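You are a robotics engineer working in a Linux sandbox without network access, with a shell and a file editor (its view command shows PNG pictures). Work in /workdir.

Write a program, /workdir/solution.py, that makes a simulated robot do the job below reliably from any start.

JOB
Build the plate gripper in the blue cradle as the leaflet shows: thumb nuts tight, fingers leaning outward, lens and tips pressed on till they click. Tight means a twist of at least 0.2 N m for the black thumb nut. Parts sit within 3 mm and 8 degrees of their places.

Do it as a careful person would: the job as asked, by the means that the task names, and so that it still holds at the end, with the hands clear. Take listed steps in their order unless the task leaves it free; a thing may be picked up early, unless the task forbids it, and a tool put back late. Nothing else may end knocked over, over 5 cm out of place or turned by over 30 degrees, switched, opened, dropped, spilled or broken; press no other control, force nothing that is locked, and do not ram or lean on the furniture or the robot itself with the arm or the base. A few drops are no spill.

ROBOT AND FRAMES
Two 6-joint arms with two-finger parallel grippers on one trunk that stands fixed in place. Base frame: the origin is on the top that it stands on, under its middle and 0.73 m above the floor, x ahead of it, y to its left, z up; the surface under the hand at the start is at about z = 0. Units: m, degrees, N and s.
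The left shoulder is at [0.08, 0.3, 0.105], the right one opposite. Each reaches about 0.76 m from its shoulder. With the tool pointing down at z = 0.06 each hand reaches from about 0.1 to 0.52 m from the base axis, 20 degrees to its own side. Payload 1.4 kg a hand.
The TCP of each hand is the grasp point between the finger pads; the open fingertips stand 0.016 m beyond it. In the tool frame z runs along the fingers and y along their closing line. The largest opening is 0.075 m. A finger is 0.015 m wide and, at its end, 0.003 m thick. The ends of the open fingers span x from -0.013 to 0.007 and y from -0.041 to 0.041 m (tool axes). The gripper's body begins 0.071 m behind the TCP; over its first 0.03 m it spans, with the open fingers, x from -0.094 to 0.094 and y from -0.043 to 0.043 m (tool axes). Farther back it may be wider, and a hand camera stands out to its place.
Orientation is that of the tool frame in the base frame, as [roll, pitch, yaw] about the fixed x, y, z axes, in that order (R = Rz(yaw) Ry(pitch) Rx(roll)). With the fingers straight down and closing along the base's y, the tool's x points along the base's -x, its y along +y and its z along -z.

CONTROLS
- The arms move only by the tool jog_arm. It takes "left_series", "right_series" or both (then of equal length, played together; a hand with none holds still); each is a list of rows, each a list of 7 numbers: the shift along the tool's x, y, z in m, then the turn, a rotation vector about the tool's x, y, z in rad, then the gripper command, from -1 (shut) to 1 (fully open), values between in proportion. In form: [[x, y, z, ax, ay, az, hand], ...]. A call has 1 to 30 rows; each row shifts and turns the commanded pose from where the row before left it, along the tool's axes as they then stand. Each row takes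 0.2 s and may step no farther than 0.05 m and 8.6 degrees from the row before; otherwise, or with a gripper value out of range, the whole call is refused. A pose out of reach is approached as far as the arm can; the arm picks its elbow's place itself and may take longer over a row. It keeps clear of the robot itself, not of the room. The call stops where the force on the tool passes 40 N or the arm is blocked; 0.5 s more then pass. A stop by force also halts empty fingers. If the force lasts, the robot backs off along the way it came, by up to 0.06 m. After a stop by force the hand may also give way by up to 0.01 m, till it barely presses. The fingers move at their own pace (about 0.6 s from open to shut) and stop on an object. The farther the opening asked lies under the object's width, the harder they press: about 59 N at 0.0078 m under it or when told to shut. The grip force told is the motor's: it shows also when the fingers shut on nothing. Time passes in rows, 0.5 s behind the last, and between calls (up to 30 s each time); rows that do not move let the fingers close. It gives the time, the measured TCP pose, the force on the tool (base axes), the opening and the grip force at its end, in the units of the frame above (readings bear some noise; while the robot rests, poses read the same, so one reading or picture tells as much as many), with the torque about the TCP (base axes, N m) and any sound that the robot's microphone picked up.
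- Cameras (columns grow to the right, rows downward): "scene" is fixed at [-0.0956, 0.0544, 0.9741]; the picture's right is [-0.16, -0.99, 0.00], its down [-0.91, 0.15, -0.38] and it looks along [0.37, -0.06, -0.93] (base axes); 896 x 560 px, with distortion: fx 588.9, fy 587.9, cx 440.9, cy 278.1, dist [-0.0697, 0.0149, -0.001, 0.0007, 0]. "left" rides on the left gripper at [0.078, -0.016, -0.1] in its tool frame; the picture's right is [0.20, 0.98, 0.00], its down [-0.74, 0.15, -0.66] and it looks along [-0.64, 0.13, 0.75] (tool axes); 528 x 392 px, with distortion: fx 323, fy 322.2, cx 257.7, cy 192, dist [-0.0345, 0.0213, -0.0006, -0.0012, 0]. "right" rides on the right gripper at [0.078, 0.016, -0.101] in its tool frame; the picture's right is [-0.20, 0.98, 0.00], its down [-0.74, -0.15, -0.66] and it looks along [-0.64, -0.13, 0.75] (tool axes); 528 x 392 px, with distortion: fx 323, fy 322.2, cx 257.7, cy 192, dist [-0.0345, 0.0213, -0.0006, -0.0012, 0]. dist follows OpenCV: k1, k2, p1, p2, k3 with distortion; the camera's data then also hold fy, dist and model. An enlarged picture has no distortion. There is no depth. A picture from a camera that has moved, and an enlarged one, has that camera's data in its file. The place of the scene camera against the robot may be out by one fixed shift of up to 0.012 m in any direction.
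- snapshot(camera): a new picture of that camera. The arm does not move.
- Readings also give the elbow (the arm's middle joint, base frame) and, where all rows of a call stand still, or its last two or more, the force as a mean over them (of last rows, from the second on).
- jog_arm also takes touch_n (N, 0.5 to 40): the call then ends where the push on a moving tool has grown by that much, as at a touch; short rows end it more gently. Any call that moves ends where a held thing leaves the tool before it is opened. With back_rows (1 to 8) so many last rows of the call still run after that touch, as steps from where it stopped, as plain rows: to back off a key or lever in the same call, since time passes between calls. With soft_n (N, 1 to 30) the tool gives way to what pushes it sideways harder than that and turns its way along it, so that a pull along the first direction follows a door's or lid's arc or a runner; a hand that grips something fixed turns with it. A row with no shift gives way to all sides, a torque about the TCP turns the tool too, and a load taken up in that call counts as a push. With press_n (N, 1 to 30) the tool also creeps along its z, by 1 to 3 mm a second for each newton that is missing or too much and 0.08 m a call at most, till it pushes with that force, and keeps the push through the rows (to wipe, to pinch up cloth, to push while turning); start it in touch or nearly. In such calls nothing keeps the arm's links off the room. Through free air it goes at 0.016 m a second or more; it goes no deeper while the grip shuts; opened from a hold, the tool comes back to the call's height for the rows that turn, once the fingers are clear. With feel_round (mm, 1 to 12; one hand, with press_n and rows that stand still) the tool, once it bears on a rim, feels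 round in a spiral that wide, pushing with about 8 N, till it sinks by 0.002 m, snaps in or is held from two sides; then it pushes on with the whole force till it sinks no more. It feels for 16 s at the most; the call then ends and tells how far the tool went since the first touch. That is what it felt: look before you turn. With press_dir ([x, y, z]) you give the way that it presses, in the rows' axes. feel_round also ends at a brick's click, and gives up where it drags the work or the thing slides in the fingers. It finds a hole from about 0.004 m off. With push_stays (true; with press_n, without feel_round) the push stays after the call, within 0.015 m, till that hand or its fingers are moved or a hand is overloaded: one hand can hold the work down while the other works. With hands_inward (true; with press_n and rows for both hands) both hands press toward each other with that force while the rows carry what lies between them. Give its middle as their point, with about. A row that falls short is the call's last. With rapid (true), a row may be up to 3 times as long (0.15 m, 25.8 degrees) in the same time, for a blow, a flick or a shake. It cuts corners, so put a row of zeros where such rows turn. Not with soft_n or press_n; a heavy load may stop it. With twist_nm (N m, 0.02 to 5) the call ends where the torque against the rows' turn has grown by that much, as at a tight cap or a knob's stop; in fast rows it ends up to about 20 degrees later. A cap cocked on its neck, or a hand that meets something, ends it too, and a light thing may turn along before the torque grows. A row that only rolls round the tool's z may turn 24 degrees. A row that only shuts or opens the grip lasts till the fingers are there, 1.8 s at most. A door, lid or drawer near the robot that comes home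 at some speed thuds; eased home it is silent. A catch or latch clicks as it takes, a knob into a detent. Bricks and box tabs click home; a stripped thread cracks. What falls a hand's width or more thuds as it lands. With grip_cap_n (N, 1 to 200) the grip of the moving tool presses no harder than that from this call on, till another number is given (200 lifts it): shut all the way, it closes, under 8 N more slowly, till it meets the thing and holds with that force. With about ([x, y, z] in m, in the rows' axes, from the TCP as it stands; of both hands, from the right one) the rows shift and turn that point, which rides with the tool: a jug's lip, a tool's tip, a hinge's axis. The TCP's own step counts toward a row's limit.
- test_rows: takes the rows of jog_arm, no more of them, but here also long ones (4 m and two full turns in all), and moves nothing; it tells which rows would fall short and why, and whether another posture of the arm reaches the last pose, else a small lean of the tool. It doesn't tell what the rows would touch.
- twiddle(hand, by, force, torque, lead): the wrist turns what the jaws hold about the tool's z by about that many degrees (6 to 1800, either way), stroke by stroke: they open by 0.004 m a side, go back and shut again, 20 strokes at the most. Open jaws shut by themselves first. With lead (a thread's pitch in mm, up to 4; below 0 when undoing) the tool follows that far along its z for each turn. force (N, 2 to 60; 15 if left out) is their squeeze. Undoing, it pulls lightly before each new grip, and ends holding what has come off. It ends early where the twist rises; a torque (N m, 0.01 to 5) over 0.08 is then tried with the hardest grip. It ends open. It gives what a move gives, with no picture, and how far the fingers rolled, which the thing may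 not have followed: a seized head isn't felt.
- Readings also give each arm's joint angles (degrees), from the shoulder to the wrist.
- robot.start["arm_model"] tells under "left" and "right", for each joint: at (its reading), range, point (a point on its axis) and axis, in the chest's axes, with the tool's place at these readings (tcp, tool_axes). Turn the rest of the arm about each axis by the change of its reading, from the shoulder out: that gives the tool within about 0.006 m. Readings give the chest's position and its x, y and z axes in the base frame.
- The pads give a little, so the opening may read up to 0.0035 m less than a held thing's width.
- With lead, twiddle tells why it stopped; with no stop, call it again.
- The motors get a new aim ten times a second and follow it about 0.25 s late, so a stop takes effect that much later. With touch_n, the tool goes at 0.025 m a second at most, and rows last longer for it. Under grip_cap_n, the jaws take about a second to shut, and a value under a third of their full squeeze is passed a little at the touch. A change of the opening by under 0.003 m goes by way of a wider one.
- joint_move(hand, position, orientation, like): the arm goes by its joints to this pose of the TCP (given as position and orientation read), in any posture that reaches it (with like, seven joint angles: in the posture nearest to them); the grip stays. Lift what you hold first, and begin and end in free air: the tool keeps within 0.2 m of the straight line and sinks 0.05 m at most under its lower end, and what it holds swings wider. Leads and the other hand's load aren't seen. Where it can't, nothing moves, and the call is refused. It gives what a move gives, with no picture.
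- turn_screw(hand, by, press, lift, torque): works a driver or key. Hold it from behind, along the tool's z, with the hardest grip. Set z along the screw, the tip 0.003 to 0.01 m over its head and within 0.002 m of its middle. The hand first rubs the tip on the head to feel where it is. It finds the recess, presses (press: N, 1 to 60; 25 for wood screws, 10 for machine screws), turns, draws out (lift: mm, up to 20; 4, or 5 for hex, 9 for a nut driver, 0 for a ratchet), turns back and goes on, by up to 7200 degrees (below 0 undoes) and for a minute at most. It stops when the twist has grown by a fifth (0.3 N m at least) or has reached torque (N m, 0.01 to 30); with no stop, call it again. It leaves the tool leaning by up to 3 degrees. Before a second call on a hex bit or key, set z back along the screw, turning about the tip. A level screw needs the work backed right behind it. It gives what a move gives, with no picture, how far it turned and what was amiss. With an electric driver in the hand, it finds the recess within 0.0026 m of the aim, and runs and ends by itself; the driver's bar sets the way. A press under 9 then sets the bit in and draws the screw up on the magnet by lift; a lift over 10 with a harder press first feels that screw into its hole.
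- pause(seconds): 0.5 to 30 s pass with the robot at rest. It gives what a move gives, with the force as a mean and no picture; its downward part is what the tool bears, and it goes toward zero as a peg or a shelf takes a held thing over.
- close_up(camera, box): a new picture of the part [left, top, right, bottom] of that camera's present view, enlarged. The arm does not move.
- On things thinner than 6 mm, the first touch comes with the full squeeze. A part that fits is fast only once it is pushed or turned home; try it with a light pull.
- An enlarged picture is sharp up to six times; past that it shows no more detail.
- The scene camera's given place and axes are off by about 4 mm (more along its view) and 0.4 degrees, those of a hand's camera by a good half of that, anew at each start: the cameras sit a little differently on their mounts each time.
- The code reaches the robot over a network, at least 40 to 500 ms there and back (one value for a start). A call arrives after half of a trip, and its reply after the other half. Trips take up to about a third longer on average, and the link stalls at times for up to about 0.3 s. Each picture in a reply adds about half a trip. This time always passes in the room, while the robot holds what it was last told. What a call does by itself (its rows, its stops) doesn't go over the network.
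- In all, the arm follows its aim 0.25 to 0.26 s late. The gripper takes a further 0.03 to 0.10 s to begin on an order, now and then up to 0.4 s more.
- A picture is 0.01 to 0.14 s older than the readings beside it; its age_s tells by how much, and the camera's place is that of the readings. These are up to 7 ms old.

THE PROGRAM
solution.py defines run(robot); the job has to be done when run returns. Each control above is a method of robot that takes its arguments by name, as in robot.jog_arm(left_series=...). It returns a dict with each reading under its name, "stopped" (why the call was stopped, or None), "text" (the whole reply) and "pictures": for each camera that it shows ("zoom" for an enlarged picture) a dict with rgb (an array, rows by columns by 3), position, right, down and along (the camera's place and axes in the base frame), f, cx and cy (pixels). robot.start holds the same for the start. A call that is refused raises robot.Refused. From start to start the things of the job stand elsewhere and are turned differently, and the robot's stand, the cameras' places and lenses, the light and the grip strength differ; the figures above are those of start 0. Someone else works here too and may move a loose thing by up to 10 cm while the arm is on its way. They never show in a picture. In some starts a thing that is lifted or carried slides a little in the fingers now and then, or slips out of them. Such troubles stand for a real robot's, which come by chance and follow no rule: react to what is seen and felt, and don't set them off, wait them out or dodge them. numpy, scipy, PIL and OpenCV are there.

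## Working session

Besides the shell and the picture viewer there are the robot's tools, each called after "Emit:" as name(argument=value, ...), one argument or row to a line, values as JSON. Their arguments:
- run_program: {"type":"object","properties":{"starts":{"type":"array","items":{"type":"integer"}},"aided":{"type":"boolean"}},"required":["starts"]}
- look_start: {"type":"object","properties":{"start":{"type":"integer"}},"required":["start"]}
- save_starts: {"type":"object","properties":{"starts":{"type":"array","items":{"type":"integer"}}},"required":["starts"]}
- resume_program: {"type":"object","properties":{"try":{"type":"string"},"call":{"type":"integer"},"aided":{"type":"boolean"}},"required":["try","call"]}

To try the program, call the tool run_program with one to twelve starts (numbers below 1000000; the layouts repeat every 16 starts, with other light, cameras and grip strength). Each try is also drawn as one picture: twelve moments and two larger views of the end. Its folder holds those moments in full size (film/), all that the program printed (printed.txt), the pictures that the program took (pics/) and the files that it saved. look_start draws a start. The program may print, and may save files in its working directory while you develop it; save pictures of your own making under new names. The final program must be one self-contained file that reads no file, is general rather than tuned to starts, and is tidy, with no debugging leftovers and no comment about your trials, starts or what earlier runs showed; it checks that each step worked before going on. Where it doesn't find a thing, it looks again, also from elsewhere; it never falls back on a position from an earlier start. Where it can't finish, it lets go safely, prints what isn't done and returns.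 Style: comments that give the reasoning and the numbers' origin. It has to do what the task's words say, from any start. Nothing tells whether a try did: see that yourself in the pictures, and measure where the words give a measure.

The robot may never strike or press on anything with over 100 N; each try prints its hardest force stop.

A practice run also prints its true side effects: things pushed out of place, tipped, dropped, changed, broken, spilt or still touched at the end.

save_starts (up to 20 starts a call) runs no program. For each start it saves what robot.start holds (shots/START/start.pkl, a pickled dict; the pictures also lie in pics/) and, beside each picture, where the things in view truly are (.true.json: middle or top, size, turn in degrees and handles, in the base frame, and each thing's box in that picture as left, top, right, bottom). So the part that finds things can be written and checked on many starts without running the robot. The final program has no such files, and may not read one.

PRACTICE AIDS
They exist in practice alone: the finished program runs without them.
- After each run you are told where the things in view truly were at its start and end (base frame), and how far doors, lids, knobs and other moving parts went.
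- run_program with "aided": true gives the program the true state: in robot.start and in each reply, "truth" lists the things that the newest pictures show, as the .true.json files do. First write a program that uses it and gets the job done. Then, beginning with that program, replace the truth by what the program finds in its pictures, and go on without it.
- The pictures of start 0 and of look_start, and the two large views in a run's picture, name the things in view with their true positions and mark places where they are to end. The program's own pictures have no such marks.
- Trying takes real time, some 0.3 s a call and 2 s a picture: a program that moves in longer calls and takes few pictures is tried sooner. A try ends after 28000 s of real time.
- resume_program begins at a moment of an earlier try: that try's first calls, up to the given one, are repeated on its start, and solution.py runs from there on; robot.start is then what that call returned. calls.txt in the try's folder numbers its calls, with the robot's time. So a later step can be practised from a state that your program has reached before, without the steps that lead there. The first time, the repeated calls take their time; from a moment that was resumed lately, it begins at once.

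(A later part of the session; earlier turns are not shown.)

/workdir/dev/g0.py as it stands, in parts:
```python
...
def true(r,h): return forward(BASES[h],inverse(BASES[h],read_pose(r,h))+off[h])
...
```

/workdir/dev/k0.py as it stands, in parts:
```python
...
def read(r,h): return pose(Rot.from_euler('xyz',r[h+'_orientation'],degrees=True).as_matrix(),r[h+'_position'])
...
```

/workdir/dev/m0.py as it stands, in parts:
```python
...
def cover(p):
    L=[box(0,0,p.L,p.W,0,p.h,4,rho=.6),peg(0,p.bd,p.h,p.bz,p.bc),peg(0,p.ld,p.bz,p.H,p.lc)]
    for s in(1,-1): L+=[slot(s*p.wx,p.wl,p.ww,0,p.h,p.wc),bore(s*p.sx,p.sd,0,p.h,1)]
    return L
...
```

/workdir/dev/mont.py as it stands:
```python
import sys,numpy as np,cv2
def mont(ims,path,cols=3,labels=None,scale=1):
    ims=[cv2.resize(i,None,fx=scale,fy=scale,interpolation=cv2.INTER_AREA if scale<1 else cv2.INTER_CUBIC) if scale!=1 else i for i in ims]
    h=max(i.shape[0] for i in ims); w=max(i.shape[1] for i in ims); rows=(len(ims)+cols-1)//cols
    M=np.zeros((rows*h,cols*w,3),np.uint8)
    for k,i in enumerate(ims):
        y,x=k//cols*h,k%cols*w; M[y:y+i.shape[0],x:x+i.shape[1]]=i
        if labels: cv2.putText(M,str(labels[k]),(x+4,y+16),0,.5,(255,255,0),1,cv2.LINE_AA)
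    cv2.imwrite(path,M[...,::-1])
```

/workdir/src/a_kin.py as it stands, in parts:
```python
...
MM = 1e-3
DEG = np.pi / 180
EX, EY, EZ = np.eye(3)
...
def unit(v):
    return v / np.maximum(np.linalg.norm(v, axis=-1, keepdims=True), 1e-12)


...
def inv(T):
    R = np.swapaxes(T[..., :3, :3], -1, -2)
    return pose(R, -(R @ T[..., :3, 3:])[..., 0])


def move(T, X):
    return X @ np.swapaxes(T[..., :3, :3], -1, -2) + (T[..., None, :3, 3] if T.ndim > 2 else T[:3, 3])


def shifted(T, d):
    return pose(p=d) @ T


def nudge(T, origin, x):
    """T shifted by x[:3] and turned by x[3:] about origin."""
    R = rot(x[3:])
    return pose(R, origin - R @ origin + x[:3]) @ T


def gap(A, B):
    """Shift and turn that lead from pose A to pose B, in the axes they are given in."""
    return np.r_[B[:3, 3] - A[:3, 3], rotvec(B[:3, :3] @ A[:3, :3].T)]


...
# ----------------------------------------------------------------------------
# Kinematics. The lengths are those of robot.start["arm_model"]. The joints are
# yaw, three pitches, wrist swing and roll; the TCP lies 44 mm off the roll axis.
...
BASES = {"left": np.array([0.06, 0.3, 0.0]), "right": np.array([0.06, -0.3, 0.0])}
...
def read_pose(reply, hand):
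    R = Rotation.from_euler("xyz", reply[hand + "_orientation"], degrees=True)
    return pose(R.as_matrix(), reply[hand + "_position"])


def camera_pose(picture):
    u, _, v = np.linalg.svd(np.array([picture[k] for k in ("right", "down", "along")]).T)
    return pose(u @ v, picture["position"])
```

View /workdir/pics/m0.png

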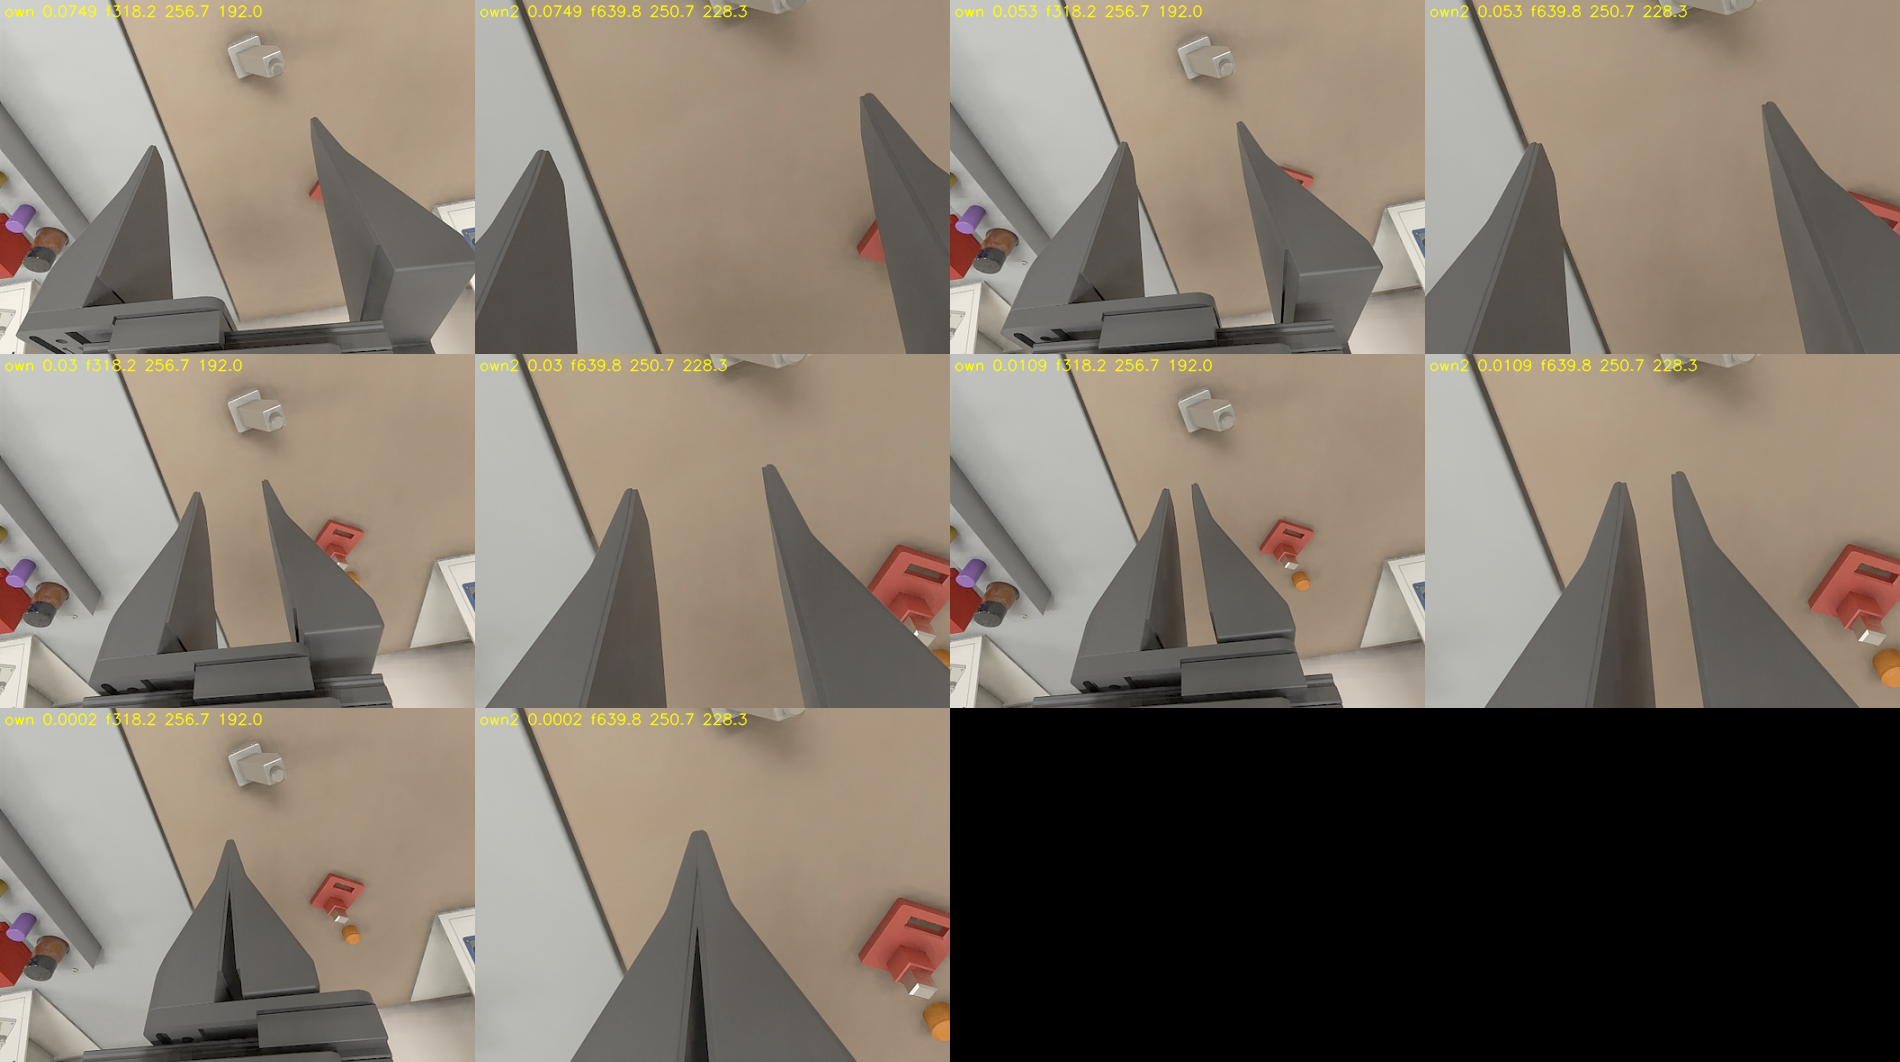

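```bash
cd /workdir/src; cat > b_shape.py <<'EOF'
from a_kin import *  # build: skip


# ----------------------------------------------------------------------------
# Shapes. A shape is a list of lofts: convex cross-sections stacked along z,
# solid (+1) or cut away (-1), with edges rounded by some radius. All in mm.
# ----------------------------------------------------------------------------

def rect(x, y, sx, sy, z, r=0):
    arc = np.arange(5) * 22.5 if r else [0]
    return np.array([[x + a * (sx / 2 - r) + r * np.cos((90 * k + t) * DEG),
                      y + b * (sy / 2 - r) + r * np.sin((90 * k + t) * DEG), z]
                     for k, (a, b) in enumerate(((1, 1), (-1, 1), (-1, -1), (1, -1))) for t in arc])


def lathe(profile, x=0, y=0, sign=1, rho=0):
    """A round loft from (diameter, height) pairs."""
    n = 32 if max(d for d, _ in profile) > 10.7 else 16
    t = np.arange(n) * 2 * np.pi / n
    circle = np.c_[np.cos(t), np.sin(t), 0 * t] * (1 + (np.pi / n) ** 2 / 3) / 2  # same mean radius
    return [circle * d + [x, y, z] for d, z in profile], sign, rho


def box(x, sx, sy, z0, z1, r=0, chamfer=0, rho=0, y=0):
    top = [rect(x, y, sx - 2 * chamfer, sy - 2 * chamfer, z1, r)] if chamfer else []
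    return [rect(x, y, sx, sy, z0, r), rect(x, y, sx, sy, z1 - chamfer, r)] + top, 1, rho


def peg(x, d, z0, z1, chamfer=0, rho=0, y=0):
    top = [(d - 2 * chamfer, z1)] if chamfer else []
    return lathe([(d, z0), (d, z1 - chamfer)] + top, x, y, 1, rho)


def slot(x, sx, sy, z0, z1, chamfer=0):
    return box(x, sx, sy, z0, z1, 0, chamfer)[0][:2] + (
        [rect(x, 0, sx + 2 * chamfer, sy + 2 * chamfer, z1)] if chamfer else []), -1, 0


def bore(x, d, z0, z1, chamfer):
    return lathe([(d, z0), (d, z1 - chamfer), (d + 2 * chamfer, z1)], x, sign=-1)


class Shape:
    """Points along a shape's edges, and the planes that bound its convex pieces."""

    def __init__(self, lofts, spacing, counts=None):
        edges, planes, self.first, signs, self.solids = [], [], [], [], []
        for sections, sign, rho in lofts:
            S = np.array(sections) * MM
            after = np.roll(S, -1, 1)
            N = unit(np.cross(after[1:] - S[:-1], S[1:] - after[:-1]))
            up = np.tile(EZ, (S.shape[1], 1))
            radius = np.full(len(up), rho * MM)
            for i in range(len(S)):
                below = sign * (N[i - 1] if i else -up)
                edges.append(np.c_[S[i], after[i], below, sign * N[i] if i < len(N) else up, radius])
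            for i, n in enumerate(N):
                edges.append(np.c_[S[i], S[i + 1], sign * np.roll(n, 1, 0), sign * n, radius])
                self.first.append(sum(map(len, planes)))
                signs.append(sign)
                caps = [[0, 0, -1, -S[i, 0, 2]], [0, 0, 1, S[i + 1, 0, 2]]]
                planes.append(np.r_[np.c_[n, (n * S[i]).sum(1)], caps])
                if sign > 0:
                    self.solids.append(np.r_[S[i], S[i + 1]])
        self.planes, self.signs = np.concatenate(planes).astype(np.float32), np.array(signs, np.float32)
        E = np.concatenate(edges)
        length = np.linalg.norm(E[:, 3:6] - E[:, :3], axis=1) / (spacing * MM)
        self.counts = np.maximum(1, np.round(length)).astype(int) if counts is None else counts
        t = np.concatenate([(np.arange(c) + .5) / c for c in self.counts])
        self.share = np.repeat(length / self.counts, self.counts)
        E = np.repeat(E, self.counts, 0)
        self.P = E[:, :3] + t[:, None] * (E[:, 3:6] - E[:, :3])
        self.D, self.N1, self.N2, self.rho = unit(E[:, 3:6] - E[:, :3]), E[:, 6:9], E[:, 9:12], E[:, 12]
        self.cos = (self.N1 * self.N2).sum(1)
        self.crease = self.cos < .89  # facets of a round face meet at under 27 degrees
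        self.corners = np.concatenate(self.solids)
        self.centre = (self.corners.min(0) + self.corners.max(0)) / 2
        self.radius = np.linalg.norm(self.corners - self.centre, axis=1).max()

    def thickness(self, X, eye):
        """How much material lies between the points X and the eye."""
        n, d = self.planes[:, :3], self.planes[:, 3]
        a = X.astype(np.float32) @ n.T - d
        slope = a - (n @ eye.astype(np.float32) - d)
        slope[np.abs(slope) < 1e-9] = 1e-9
        t = a / slope
        enter = np.maximum.reduceat(np.where(slope > 0, t, 0), self.first, 1).clip(0, 1)
        leave = np.minimum.reduceat(np.where(slope > 0, 1, t), self.first, 1).clip(0, 1)
        return np.maximum(leave - enter, 0) @ self.signs * np.linalg.norm(X - eye, axis=1)

    def hides(self, X, eye):
        ray = unit(X - eye)
        i = np.flatnonzero(np.linalg.norm(np.cross(self.centre - eye, ray), axis=1) < self.radius)
        hidden = np.zeros(len(X), bool)
        if len(i):
            hidden[i] = self.thickness(X[i], eye) > .3 * MM
        return hidden

    def visible(self, eye):
        """The edge points seen from the eye, and which of them are on an outline."""
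        front1, front2 = ((N * (eye - self.P)).sum(1) > 0 for N in (self.N1, self.N2))
        i = np.flatnonzero(np.where(self.crease, front1 | front2, front1 ^ front2))
        i = i[self.thickness(self.P[i] + unit(self.N1[i] + self.N2[i]) * .1 * MM, eye) < .15 * MM]
        return i, (front1 ^ front2)[i]

    def points(self, eye, i):
        """Where those edge points show, given the rounding of the edges."""
        v, N1, N2 = unit(eye - self.P[i]), self.N1[i], self.N2[i]
        f1, f2 = (N1 * v).sum(1)[:, None], (N2 * v).sum(1)[:, None]
        n = np.where(f1 * f2 < 0, np.abs(f2) * N1 + np.abs(f1) * N2, N1 + N2)
        return self.P[i] + self.rho[i, None] * (unit(n) - (N1 + N2) / np.maximum(1 + self.cos[i, None], .3))
EOF
cat > c_vision.py <<'EOF'
from b_shape import *  # build: skip


# ----------------------------------------------------------------------------
# Seeing: a shape is laid over a picture and moved till its edges lie on the
# picture's edges. Logarithms of the colours make that independent of the light.
# ----------------------------------------------------------------------------

OPPONENT = np.array([[.33, .8, -.45], [.34, -.8, -.45], [.33, 0, .9]], np.float32)


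class View:
    """A picture without distortion, the camera's pose and the things that block its sight."""

    def __init__(self, picture, camera, hiders=()):
        self.rgb, self.f = picture["rgb"], picture["f"]
        self.c = np.array([picture["cx"], picture["cy"]], float)
        self.camera, self.hiders = camera, list(hiders)
        self.eye, self.to_camera = camera[:3, 3], inv(camera)
        self.F = np.log(self.rgb.astype(np.float32) + 25) @ OPPONENT
        self.cache = {}

    def px(self, X):
        X = move(self.to_camera, X)
        return X[..., :2] / np.maximum(X[..., 2:], 1e-3) * self.f + self.c

    def ray(self, u):
        d = (np.asarray(u, float) - self.c) / self.f
        return np.concatenate([d, np.ones_like(d[..., :1])], -1) @ self.camera[:3, :3].T

    def ground(self, u, z=0.0):
        d = self.ray(u)
        return self.eye + d * (z - self.eye[2]) / np.minimum(d[..., 2:], -1e-3)

    def shows(self, X, hiders=()):
        u = self.px(X)
        ok = ((u > 2) & (u < np.array(self.rgb.shape[1::-1]) - 3)).all(1)
        for shape, T in self.hiders + list(hiders):
            i, back = np.flatnonzero(ok), inv(T)
            ok[i] = ~shape.hides(move(back, X[i]), move(back, self.eye))
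        return ok

    def mask(self, things, grow=0):
        """The pixels that the (shape, pose) pairs cover."""
        mask = np.zeros(self.rgb.shape[:2], np.uint8)
        for shape, T in things:
            for solid in shape.solids:
                X = move(T, solid)
                ahead = move(self.to_camera, X)[:, 2] > .005
                if ahead.sum() > 2:
                    u = np.round(self.px(X[ahead])).clip(-2e4, 2e4).astype(np.int32)
                    cv2.fillConvexPoly(mask, cv2.convexHull(u), 1)
        change = cv2.dilate if grow > 0 else cv2.erode
        return change(mask, np.ones((2 * abs(grow) + 1,) * 2, np.uint8)) > 0

    def gradient(self, blur):
        if blur not in self.cache:
            F = cv2.GaussianBlur(self.F, (0, 0), blur)
            k = np.sqrt(blur * blur + .6) * 2.5 / 8  # a sharp step then reads as its height
            self.cache[blur] = [cv2.Sobel(F, cv2.CV_32F, a, 1 - a, scale=k) for a in (1, 0)]
        return self.cache[blur]

    def peaks(self, u, n, reach, blur):
        """Offsets and strengths (0 to 1) of the edges along the normals n through the pixels u."""
        k = np.arange(-reach - 1, reach + 2)
        where = (u[:, None] + k[None, :, None] * n[:, None]).astype(np.float32)
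        gx, gy = (cv2.remap(g, where, None, cv2.INTER_LINEAR) for g in self.gradient(blur))
        nx, ny = n.astype(np.float32).T[:, :, None, None]
        across, along = ((gx * nx + gy * ny) ** 2).sum(2), ((gx * ny - gy * nx) ** 2).sum(2)
        g = np.sqrt(across)
        left, mid, right = g[:, :-2], g[:, 1:-1], g[:, 2:]
        top = (mid >= left) & (mid > right)
        offset = k[1:-1] + np.where(top, .5 * (left - right) / np.minimum(left - 2 * mid + right, -1e-9), 0)
        aligned = (across / (across + along + 1e-9))[:, 1:-1] ** 6
        return offset, top * mid * mid / (mid * mid + .06 ** 2) * aligned  # 6 % contrast counts half

    def responses(self, step):
        """Blurred edge strength for eight directions, on a grid of so many pixels."""
        if ("responses", step) not in self.cache:
            gx, gy = self.gradient(1.3)
            xx, xy, yy = (gx * gx).sum(2), (gx * gy).sum(2), (gy * gy).sum(2)
            maps = []
            for a in np.arange(8) * np.pi / 8:
                p = (xx * np.cos(a) ** 2 + xy * np.sin(2 * a) + yy * np.sin(a) ** 2).astype(np.float32)
                p = cv2.dilate(p / (p + .08 ** 2) * (p / (xx + yy + 1e-9)) ** 3, np.ones((3, 3)))
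                maps.append(cv2.GaussianBlur(p, (0, 0), .6 * step)[::step, ::step])
            self.cache["responses", step] = np.array(maps)
        return self.cache["responses", step]


class Edges:
    """The edge points of a shape that a view shows, and how they move with the shape."""

    def __init__(self, view, shape, T, hiders=()):
        eye = move(inv(T), view.eye)
        i, outline = shape.visible(eye)
        X = move(T, shape.points(eye, i))
        ok = view.shows(X, hiders)
        self.seen = shape.share[i[ok]].sum() / max(shape.share[i].sum(), 1e-9)
        self.i, self.outline, self.X = i[ok], outline[ok], X[ok]
        Y = move(view.to_camera, self.X)
        D = shape.D[self.i] @ (view.to_camera @ T)[:3, :3].T
        t = D[:, :2] - Y[:, :2] / Y[:, 2:] * D[:, 2:]
        self.weight = np.minimum(np.linalg.norm(t, axis=1) * shape.share[self.i], 1.3)
        self.u, self.n = view.px(self.X), unit(t)[:, ::-1] * [-1, 1]
        g = np.c_[self.n, -(self.n * Y[:, :2]).sum(1) / Y[:, 2]] * view.f / Y[:, 2:]
        self.g = g @ view.camera[:3, :3].T  # pixels across the edge for each metre of shift

    def jacobian(self, origin):
        return np.c_[self.g, np.cross(self.X - origin, self.g)]


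def loose(xy, z, tilt, yaw):
    """Information matrix of a pose that is known within so many mm and degrees."""
    return np.diag(1 / np.array([xy * MM, xy * MM, z * MM, tilt * DEG, tilt * DEG, yaw * DEG]) ** 2)


def fit(views, shape, T, prior, widths=(5, 3, 2, 1.3, .9), hiders=(), anchor=None):
    """Pose, score (share of edges found, 0 to 1) and information matrix of the best fit.

    Each edge point is drawn to the picture's edges within a width that shrinks
    from round to round; the prior holds the pose near the anchor.
    """
    anchor = T if anchor is None else anchor
    for width in widths:
        origin, sets = T[:3, 3], []
        for view in views:
            e = Edges(view, shape, T, hiders)
            if len(e.i):
                found = view.peaks(e.u, e.n, int(2.5 * width + 2), .7 if width < 2.5 else 1.3)
                sets.append((e.jacobian(origin), e.weight, *found))
        if sum(len(s[0]) for s in sets) < 8:
            return T, 0.0, np.zeros((6, 6))
        J, weight, offset, strength = map(np.concatenate, zip(*sets))
        away, x = gap(anchor, T), np.zeros(6)
        for _ in range(6):
            pull = strength * np.exp(-.5 * ((offset - (J @ x)[:, None]) / width) ** 2)
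            total = pull.sum(1)
            w = total / (total + .15) * weight * .25 / width ** 2  # neighbours err alike: four count as one
            H = (J.T * w) @ J
            x = np.linalg.solve(H + prior, J.T @ (w * (pull * offset).sum(1) / (total + 1e-9)) - prior @ away)
        T = nudge(T, origin, x)
    hit = (strength * np.exp(-.5 * (offset - (J @ x)[:, None]) ** 2)).max(1)
    return T, hit @ weight / weight.sum(), H


def slide(view, shape, T, reach, hiders=(), step=3):
    """Best shift of a shape across the picture within reach pixels: the shift and its score."""
    e = Edges(view, shape, T, hiders)
    if len(e.i) < 8:
        return np.zeros(2), 0.0
    maps, r = view.responses(step), int(reach // step) + 1
    padded = view.cache.get(("padded", step, r))
    if padded is None:
        padded = view.cache["padded", step, r] = np.pad(maps, ((0, 0), (r, r + 1), (r, r + 1)))
    windows = np.lib.stride_tricks.sliding_window_view(padded, (2 * r + 1,) * 2, (1, 2))
    direction = np.round(np.arctan2(e.n[:, 1], e.n[:, 0]) / np.pi * 8).astype(int) % 8
    x, y = np.round(e.u / step).astype(int).T
    weight = (e.weight * (1 + e.outline)).astype(np.float32)
    score = np.tensordot(weight / weight.sum(), windows[direction, y, x], 1)
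    y, x = np.unravel_index(score.argmax(), score.shape)
    return step * np.array([x - r, y - r]), float(score.max())


def slid(view, shape, T, shift):
    """The pose moved level by that shift in the picture."""
    centre = move(T, shape.centre)
    return shifted(T, view.ground(view.px(centre) + shift, centre[2]) - centre)
EOF
cd /workdir/dev; cat > dbg.py <<'EOF'
import sys; sys.path.insert(0,'/workdir/src'); sys.path.insert(0,'/workdir/dev')
from c_vision import *
import pickle,json,time
from mont import mont
np.set_printoptions(precision=2,suppress=True,linewidth=200)
def bright(rgb,g=.7): return (255*(rgb/255.)**g).astype(np.uint8)
def draw(view,shape,T,im=None,hiders=(),col=(0,255,0),k=2):
    im=cv2.resize(bright(view.rgb),None,fx=k,fy=k,interpolation=cv2.INTER_CUBIC) if im is None else im
    for p in ((Edges(view,shape,T,hiders).u+.5)*k-.5): cv2.circle(im,(int(round(p[0]*8)),int(round(p[1]*8))),6,col,-1,cv2.LINE_AA,3)
    return im
def undist(p):
    K=np.array([[p['f'],0,p['cx']],[0,p.get('fy',p['f']),p['cy']],[0,0,1]]); K2=K.copy(); K2[1,1]=p['f']
    return dict(p,rgb=cv2.undistort(p['rgb'],K,np.array(p['dist'],float),None,K2))
def six(x): return np.r_[x[:3]/MM,x[3:]/DEG]
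EOF
cat > g2.py <<'EOF'
from dbg import *
log,S=pickle.load(open('../runs/006_start1/log.pkl','rb'))
P=dict(zt=14,x0=-4.5,x1=7.3,yi=-.7,si=.05,yo=1.8,zk=-12,yk=7,z2=-52,y2=28,sl=.78,x2=7.3)
def jaws(p,w,counts=None):
    L=[]
    zs=[p['z2'],-35,p['zk'],p['zt']]
    for s in(1,-1):
        secs=[]
        for z in zs:
            yo=np.interp(z,[p['z2'],p['zk'],p['zt']],[p['y2'],p['yk'],p['yo']]); yi=p['yi']+p['si']*(p['zt']-z)
            x0=p['x0']-p['sl']*(p['zt']-z); x1=p['x1']+(p['x2']-p['x1'])*(p['zt']-z)/66
            secs.append(rect((x0+x1)/2,s*(w/2+(yo+yi)/2),x1-x0,yo-yi,z))
        L.append((secs,1,0))
    return Shape(L,1.,counts)
D=[]
for l in log:
    if l['tag'].startswith('own') and l['read'][l['h']+'_grip_width']>.005:
        M=inv(read_pose(l['read'],l['h']))@camera_pose(l['pic']); D.append((l['h'],View(l['pic'],M),l['read'][l['h']+'_grip_width']*1e3))
T={h:np.eye(4) for h in BASES}; keys=[k for k in P if k not in('zt','x1','x2')]
for width in(8,5,5,3,3,2,2,1.3,1.3,1,1):
    A=[];b=[];W=[]
    for h,v,w in D:
        sh=jaws(P,w); e=Edges(v,sh,T[h]); ok=e.outline&(sh.P[e.i,2]>-.045); 
        J=np.zeros((len(e.i),12+len(keys))); k=6*(h=='right'); J[:,k:k+6]=e.jacobian(np.zeros(3))
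        for j,key in enumerate(keys):
            s2=jaws(dict(P,**{key:P[key]+.001}),w,sh.counts); J[:,12+j]=(((s2.P-sh.P)[e.i]@T[h][:3,:3].T)*e.g).sum(1)/.001
        off,st=v.peaks(e.u,e.n,int(2.5*width+2),1.); pull=st*np.exp(-.5*(off/width)**2); t=pull.sum(1)
        A.append(J[ok]);b.append(((pull*off).sum(1)/(t+1e-9))[ok]);W.append((t/(t+.15)*e.weight)[ok]/width**2/4)
    A,b,W=map(np.concatenate,(A,b,W)); pr=np.r_[np.tile(np.diag(loose(2,2,.25,.25)),2),[1/(.05 if k in('si','sl') else 3)**2 for k in keys]]
    x0=np.r_[gap(np.eye(4),T['left']),gap(np.eye(4),T['right']),np.zeros(len(keys))]
    x=np.linalg.solve((A.T*W)@A+np.diag(pr),A.T@(W*b)-pr*x0)
    T['left']=nudge(T['left'],np.zeros(3),x[:6]);T['right']=nudge(T['right'],np.zeros(3),x[6:12])
    for k,d in zip(keys,x[12:]): P[k]+=d
    print(width,np.sqrt((W*b*b).sum()/W.sum()),[six(gap(np.eye(4),t)) for t in T.values()])
print({k:round(float(v),3) for k,v in P.items()}); pickle.dump(P,open('jaw.pkl','wb'))
mont([draw(v,jaws(P,w),T[h]) for h,v,w in D if v.f>500][::2],'../pics/m0.png',2,None,.8)
EOF
python g2.py
```

```text
8 4.874335602219067 [array([-0.22,  1.67,  0.32,  0.1 ,  0.01, -0.01]), array([-1.57, -0.03,  1.38,  0.06,  0.04,  0.01])]
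5 2.171376380529102 [array([-0.27,  2.32,  1.21,  0.01,  0.06, -0.  ]), array([-1.76, -0.12,  1.39, -0.03, -0.03,  0.06])]
5 1.144674533376925 [array([-0.3 ,  2.49,  1.53, -0.09,  0.07,  0.  ]), array([-1.73, -0.13,  1.26, -0.06, -0.03,  0.07])]
3 0.8029641461142318 [array([-0.26,  2.5 ,  1.55, -0.16,  0.09, -0.04]), array([-1.61, -0.1 ,  1.1 , -0.04, -0.02,  0.16])]
3 0.6759782961721755 [array([-0.24,  2.5 ,  1.52, -0.16,  0.09, -0.03]), array([-1.58, -0.1 ,  1.05, -0.04, -0.02,  0.16])]
2 0.6267573539398367 [array([-0.21,  2.5 ,  1.47, -0.19,  0.14, -0.03]), array([-1.54, -0.08,  0.94, -0.04,  0.  ,  0.2 ])]
2 0.612681973281485 [array([-0.21,  2.51,  1.46, -0.19,  0.15, -0.03]), array([-1.53, -0.08,  0.92, -0.04,  0.01,  0.2 ])]
1.3 0.5982894200465789 [array([-0.21,  2.51,  1.43, -0.19,  0.23, -0.03]), array([-1.53, -0.07,  0.85, -0.05,  0.06,  0.22])]
1.3 0.5963674328269336 [array([-0.21,  2.51,  1.42, -0.19,  0.23, -0.02]), array([-1.53, -0.07,  0.84, -0.05,  0.05,  0.22])]
1 0.5788006429039346 [array([-0.21,  2.51,  1.39, -0.18,  0.28, -0.02]), array([-1.54, -0.07,  0.81, -0.06,  0.1 ,  0.23])]
1 0.5767404230343137 [array([-0.22,  2.51,  1.38, -0.17,  0.28, -0.02]), array([-1.54, -0.07,  0.8 , -0.06,  0.1 ,  0.23])]
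{'zt': 14.0, 'x0': -5.359, 'x1': 7.3, 'yi': -0.141, 'si': 0.047, 'yo': 2.998, 'zk': -12.783, 'yk': 7.836, 'z2': -53.486, 'y2': 25.037, 'sl': 0.892, 'x2': 7.3}
```

View /workdir/pics/m0.png

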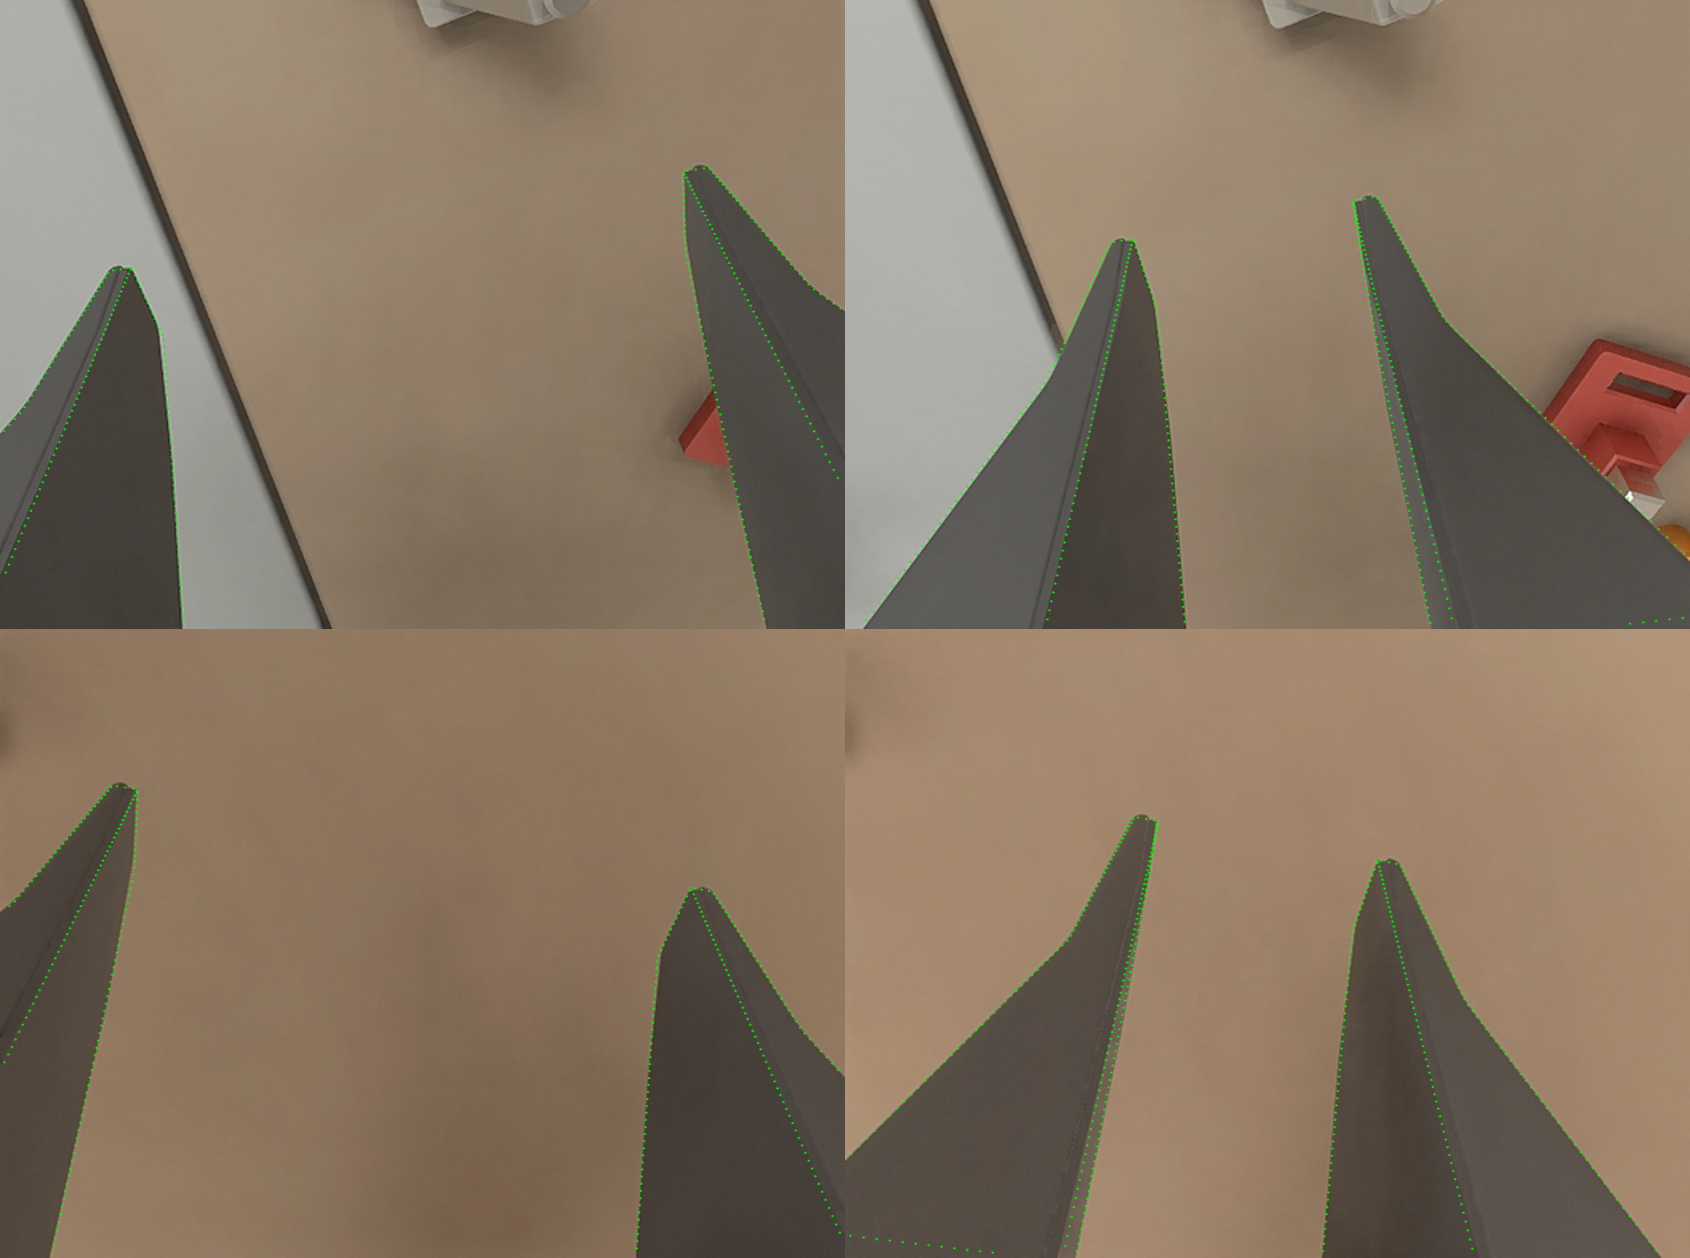

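```bash
cd /workdir/dev; cat > g3.py <<'EOF'
from dbg import *
src=open('g2.py').read(); exec(src[src.index('def jaws'):src.index('D=[]')])
P=pickle.load(open('jaw.pkl','rb')); X=[]
for s in range(16):
    S=pickle.load(open(f'../shots/{s}/start.pkl','rb'))
    for h in BASES:
        p=undist(S['pictures'][h]); M=inv(read_pose(S,h))@camera_pose(p); v=View(p,M)
        T,sc,H=fit([v],jaws(P,S[h+'_grip_width']*1e3),np.eye(4),loose(2,2,.25,.25),(12,8,5,3,2,1.3,.9))
        X.append(np.r_[six(gap(np.eye(4),T)),sc,M[:3,3]*1e3]); print(s,h,X[-1], six(gap(np.eye(4),inv(M)@inv(T)@M)) if s==0 else '')
X=np.array(X); print(X.mean(0),X.std(0))
print({k:v for k,v in S.items() if k not in('pictures','arm_model')})
EOF
python g3.py
```

```text
0 left [  0.45   1.78  -0.83  -0.01  -0.11  -0.04   0.48  79.35 -16.08 -99.7 ] [-1.8  -0.23  0.68  0.11 -0.02  0.04]
0 right [  -3.33    0.18    1.66   -0.06   -0.22   -0.01    0.48   77.81   15.26 -100.08] [-0.65 -0.88 -3.35  0.2  -0.09 -0.06]
1 left [ -0.07   2.2   -0.26   0.05  -0.48   0.04   0.43  78.23 -15.44 -99.77] 
1 right [ -0.97   0.09  -0.44  -0.02  -0.29   0.26   0.48  78.88  15.76 -99.97] 
2 left [ -0.25   2.42  -1.65   0.01  -0.26  -0.16   0.47  78.75 -15.45 -99.87] 
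2 right [  -0.96   -1.73   -1.2     0.01   -0.18    0.05    0.5    78.61   15.25 -100.49] 
3 left [  0.55  -2.37  -0.55   0.06  -0.17  -0.13   0.45  78.54 -17.48 -99.64] 
3 right [  -0.76    2.49   -2.73    0.11   -0.22    0.18    0.49   77.71   16.37 -100.01] 
4 left [  -1.42    0.52   -0.1     0.15   -0.65   -0.04    0.48   77.91  -16.73 -100.3 ] 
4 right [   0.49   -1.56   -0.97    0.05   -0.12    0.16    0.48   77.71   16.83 -100.2 ] 
5 left [  -4.29    2.37   -1.87   -0.15   -0.29   -0.25    0.53   77.6   -15.63 -100.02] 
5 right [   1.58    0.43   -3.1    -0.02   -0.23    0.24    0.51   78.96   16.6  -100.21] 
6 left [  1.98  -2.67   0.82   0.06  -0.43   0.14   0.45  78.47 -16.82 -99.47] 
6 right [  -3.51    1.26   -1.12    0.15   -0.25    0.07    0.51   77.63   16.46 -100.23] 
7 left [ -2.55  -0.02  -0.61  -0.03  -0.17  -0.03   0.45  77.05 -16.21 -99.87] 
7 right [  -0.7     1.49   -5.26   -1.      0.11    0.26    0.29   78.56   16.92 -100.12] 
8 left [ -1.18  -1.22   1.2    0.04  -0.58  -0.04   0.45  76.7  -16.43 -99.71] 
8 right [   0.37    0.17   -2.8     0.01   -0.36    0.02    0.54   78.54   17.04 -100.21] 
9 left [  0.58  -0.54  -2.7    0.1   -0.28  -0.42   0.22  79.11 -16.66 -99.65] 
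9 right [  -4.49    0.26    1.63   -0.07   -0.3     0.      0.49   77.54   15.73 -100.51] 
10 left [  1.74  -0.67  -1.78   0.1   -0.14  -0.32   0.23  78.83 -15.43 -99.57] 
10 right [   2.08   -0.54   -2.73    0.18   -0.13    0.15    0.5    78.43   15.62 -100.2 ] 
11 left [  -2.38    1.22   -3.22    0.06   -0.28    0.01    0.49   77.28  -15.73 -100.09] 
11 right [   0.36    1.34   -2.81    0.19   -0.27    0.03    0.52   78.96   16.42 -100.42] 
12 left [ -4.16   2.39   3.3    0.17  -0.41  -0.12   0.44  78.45 -15.36 -99.94] 
12 right [  2.24  -0.98  -3.86   0.09  -0.33   0.14   0.5   78.95  15.23 -99.95] 
13 left [ -2.15  -2.23  -2.59   0.33  -0.27  -0.05   0.22  77.98 -17.38 -99.52] 
13 right [ -1.15   2.29  -0.42  -0.04  -0.22  -0.16   0.52  77.46  17.08 -99.89] 
14 left [ -0.75   1.28  -5.76  -0.08  -0.28   0.17   0.54  77.32 -15.04 -99.78] 
14 right [  4.45  -3.1   -6.11   0.74  -0.31   0.03   0.28  79.08  16.1  -99.9 ] 
15 left [ -1.06  -0.84  -1.01  -0.08  -0.06  -0.04   0.47  77.85 -17.29 -99.89] 
15 right [   0.8     3.2    -1.07   -0.17   -0.07    0.2     0.48   77.71   16.88 -100.12] 
[ -0.58   0.28  -1.53   0.03  -0.26   0.01   0.45  78.19   0.01 -99.98] [ 2.06  1.68  2.08  0.24  0.15  0.16  0.09  0.67 16.23  0.27]
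{'stopped': None, 'text': 'time_s: 0.0\nleft_position: [0.3974, 0.294, 0.1131]\nleft_orientation: [-179.3, -0.3, -179.9]\nleft_wrist_force: [-0.7, -0.2, 0.4]\nleft_ft_torque: [0.03, 0.02, 0.0]\nleft_grip_width: 0.0751\nleft_finger_force: 0.1\nleft_joint angles: [0.6, 24.8, 0.0, 77.0, 78.5, 89.3, 0.7]\nleft_elbow: [0.1928, 0.298, 0.3445]\nright_position: [0.3986, -0.2945, 0.1243]\nright_orientation: [179.4, -0.6, 179.8]\nright_wrist_force: [0.8, 0.1, -0.4]\nright_ft_torque: [-0.02, 0.0, 0.01]\nright_grip_width: 0.0751\nright_finger_force: 0.0\nright_joint angles: [0.6, 25.5, 0.0, 73.6, 81.5, 89.4, 0.7]\nright_elbow: [0.1937, -0.2998, 0.345]\nchest position: [-0.0001, -0.0, 0.1051]\nchest axes: [[1.0, 0.0, 0.0], [0.0, 1.0, 0.0], [0.0, 0.0, 1.0]]', 'time_s': 0.0, 'left_position': [0.3974, 0.294, 0.1131], 'left_orientation': [-179.3, -0.3, -179.9], 'left_wrist_force': [-0.7, -0.2, 0.4], 'left_ft_torque': [0.03, 0.02, 0.0], 'left_grip_width': 0.0751, 'left_finger_force': 0.1, 'left_joint angles': [0.6, 24.8, 0.0, 77.0, 78.5, 89.3, 0.7], 'left_elbow': [0.1928, 0.298, 0.3445], 'right_position': [0.3986, -0.2945, 0.1243], 'right_orientation': [179.4, -0.6, 179.8], 'right_wrist_force': [0.8, 0.1, -0.4], 'right_ft_torque': [-0.02, 0.0, 0.01], 'right_grip_width': 0.0751, 'right_finger_force': 0.0, 'right_joint angles': [0.6, 25.5, 0.0, 73.6, 81.5, 89.4, 0.7], 'right_elbow': [0.1937, -0.2998, 0.345], 'chest position': [-0.0001, -0.0, 0.1051], 'chest axes': [[1.0, 0.0, 0.0], [0.0, 1.0, 0.0], [0.0, 0.0, 1.0]]}
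```

```bash
cd /workdir/dev; python -c "
from dbg import *
ims=[];lab=[]
for s in (3,8,13,4,11,6):
    S=pickle.load(open(f'../shots/{s}/start.pkl','rb')); ims.append(S['pictures']['scene']['rgb']); lab.append(s)
mont(ims,'../pics/m0.png',2,lab,.9)
for s in range(16):
    t=json.load(open(f'../shots/{s}/pics/000_scene.true.json'))['things']
    print(s,len(t),[(x['centre'],x['yaw'],x['size']) for x in t if x['name']=='leaflet'],[(x['name'],x['centre']) for x in t if x['name'] not in 'leaflet drive motor gripper housing crank disc gripper cover jaw slider gripper finger lamp lens black thumb nut finger tip'])
"
```

```text
0 14 [([0.634, -0.12, 0.133], -90.0, [0.42, 0.193, 0.265])] []
1 13 [([0.634, -0.02, 0.133], -90.0, [0.42, 0.193, 0.265])] []
2 14 [([0.634, -0.02, 0.133], -90.0, [0.42, 0.193, 0.265])] []
3 14 [([0.674, -0.041, 0.133], -47.0, [0.42, 0.193, 0.265])] []
4 16 [([0.525, -0.06, 0.133], -92.0, [0.42, 0.193, 0.265])] [('solvent bottle', [0.345, -0.69, 0.036]), ('level probe', [0.305, -0.69, 0.03]), ('teach pin', [0.265, -0.69, 0.03])]
5 14 [([0.634, -0.17, 0.133], -90.0, [0.42, 0.193, 0.265])] []
6 16 [([0.634, -0.02, 0.133], -90.0, [0.42, 0.193, 0.265])] [('level probe', [0.405, -0.64, 0.03]), ('teach pin', [0.365, -0.64, 0.03]), ('solvent bottle', [0.445, -0.64, 0.036])]
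7 16 [([0.634, -0.02, 0.133], -90.0, [0.42, 0.193, 0.265])] [('level probe', [0.405, -0.64, 0.03]), ('teach pin', [0.365, -0.64, 0.03]), ('solvent bottle', [0.445, -0.64, 0.036]), ('standard vial', [0.325, -0.64, 0.033])]
8 14 [([0.604, 0.08, 0.133], -45.0, [0.42, 0.193, 0.265])] []
9 16 [([0.634, -0.02, 0.133], -90.0, [0.42, 0.193, 0.265])] [('level probe', [0.405, -0.64, 0.03]), ('teach pin', [0.365, -0.64, 0.03]), ('solvent bottle', [0.445, -0.64, 0.036])]
10 12 [([0.634, -0.12, 0.133], -90.0, [0.42, 0.193, 0.265])] []
11 15 [([0.629, 0.096, 0.133], -89.0, [0.42, 0.193, 0.265])] [('solvent bottle', [0.445, -0.54, 0.036])]
12 13 [([0.629, -0.027, 0.133], -89.0, [0.42, 0.193, 0.265])] []
13 14 [([0.604, 0.08, 0.133], -45.0, [0.42, 0.193, 0.265])] []
14 14 [([0.634, -0.22, 0.133], -90.0, [0.42, 0.193, 0.265])] []
15 16 [([0.607, -0.013, 0.133], -87.0, [0.42, 0.193, 0.265])] [('level probe', [0.405, -0.64, 0.03]), ('teach pin', [0.365, -0.64, 0.03])]
```

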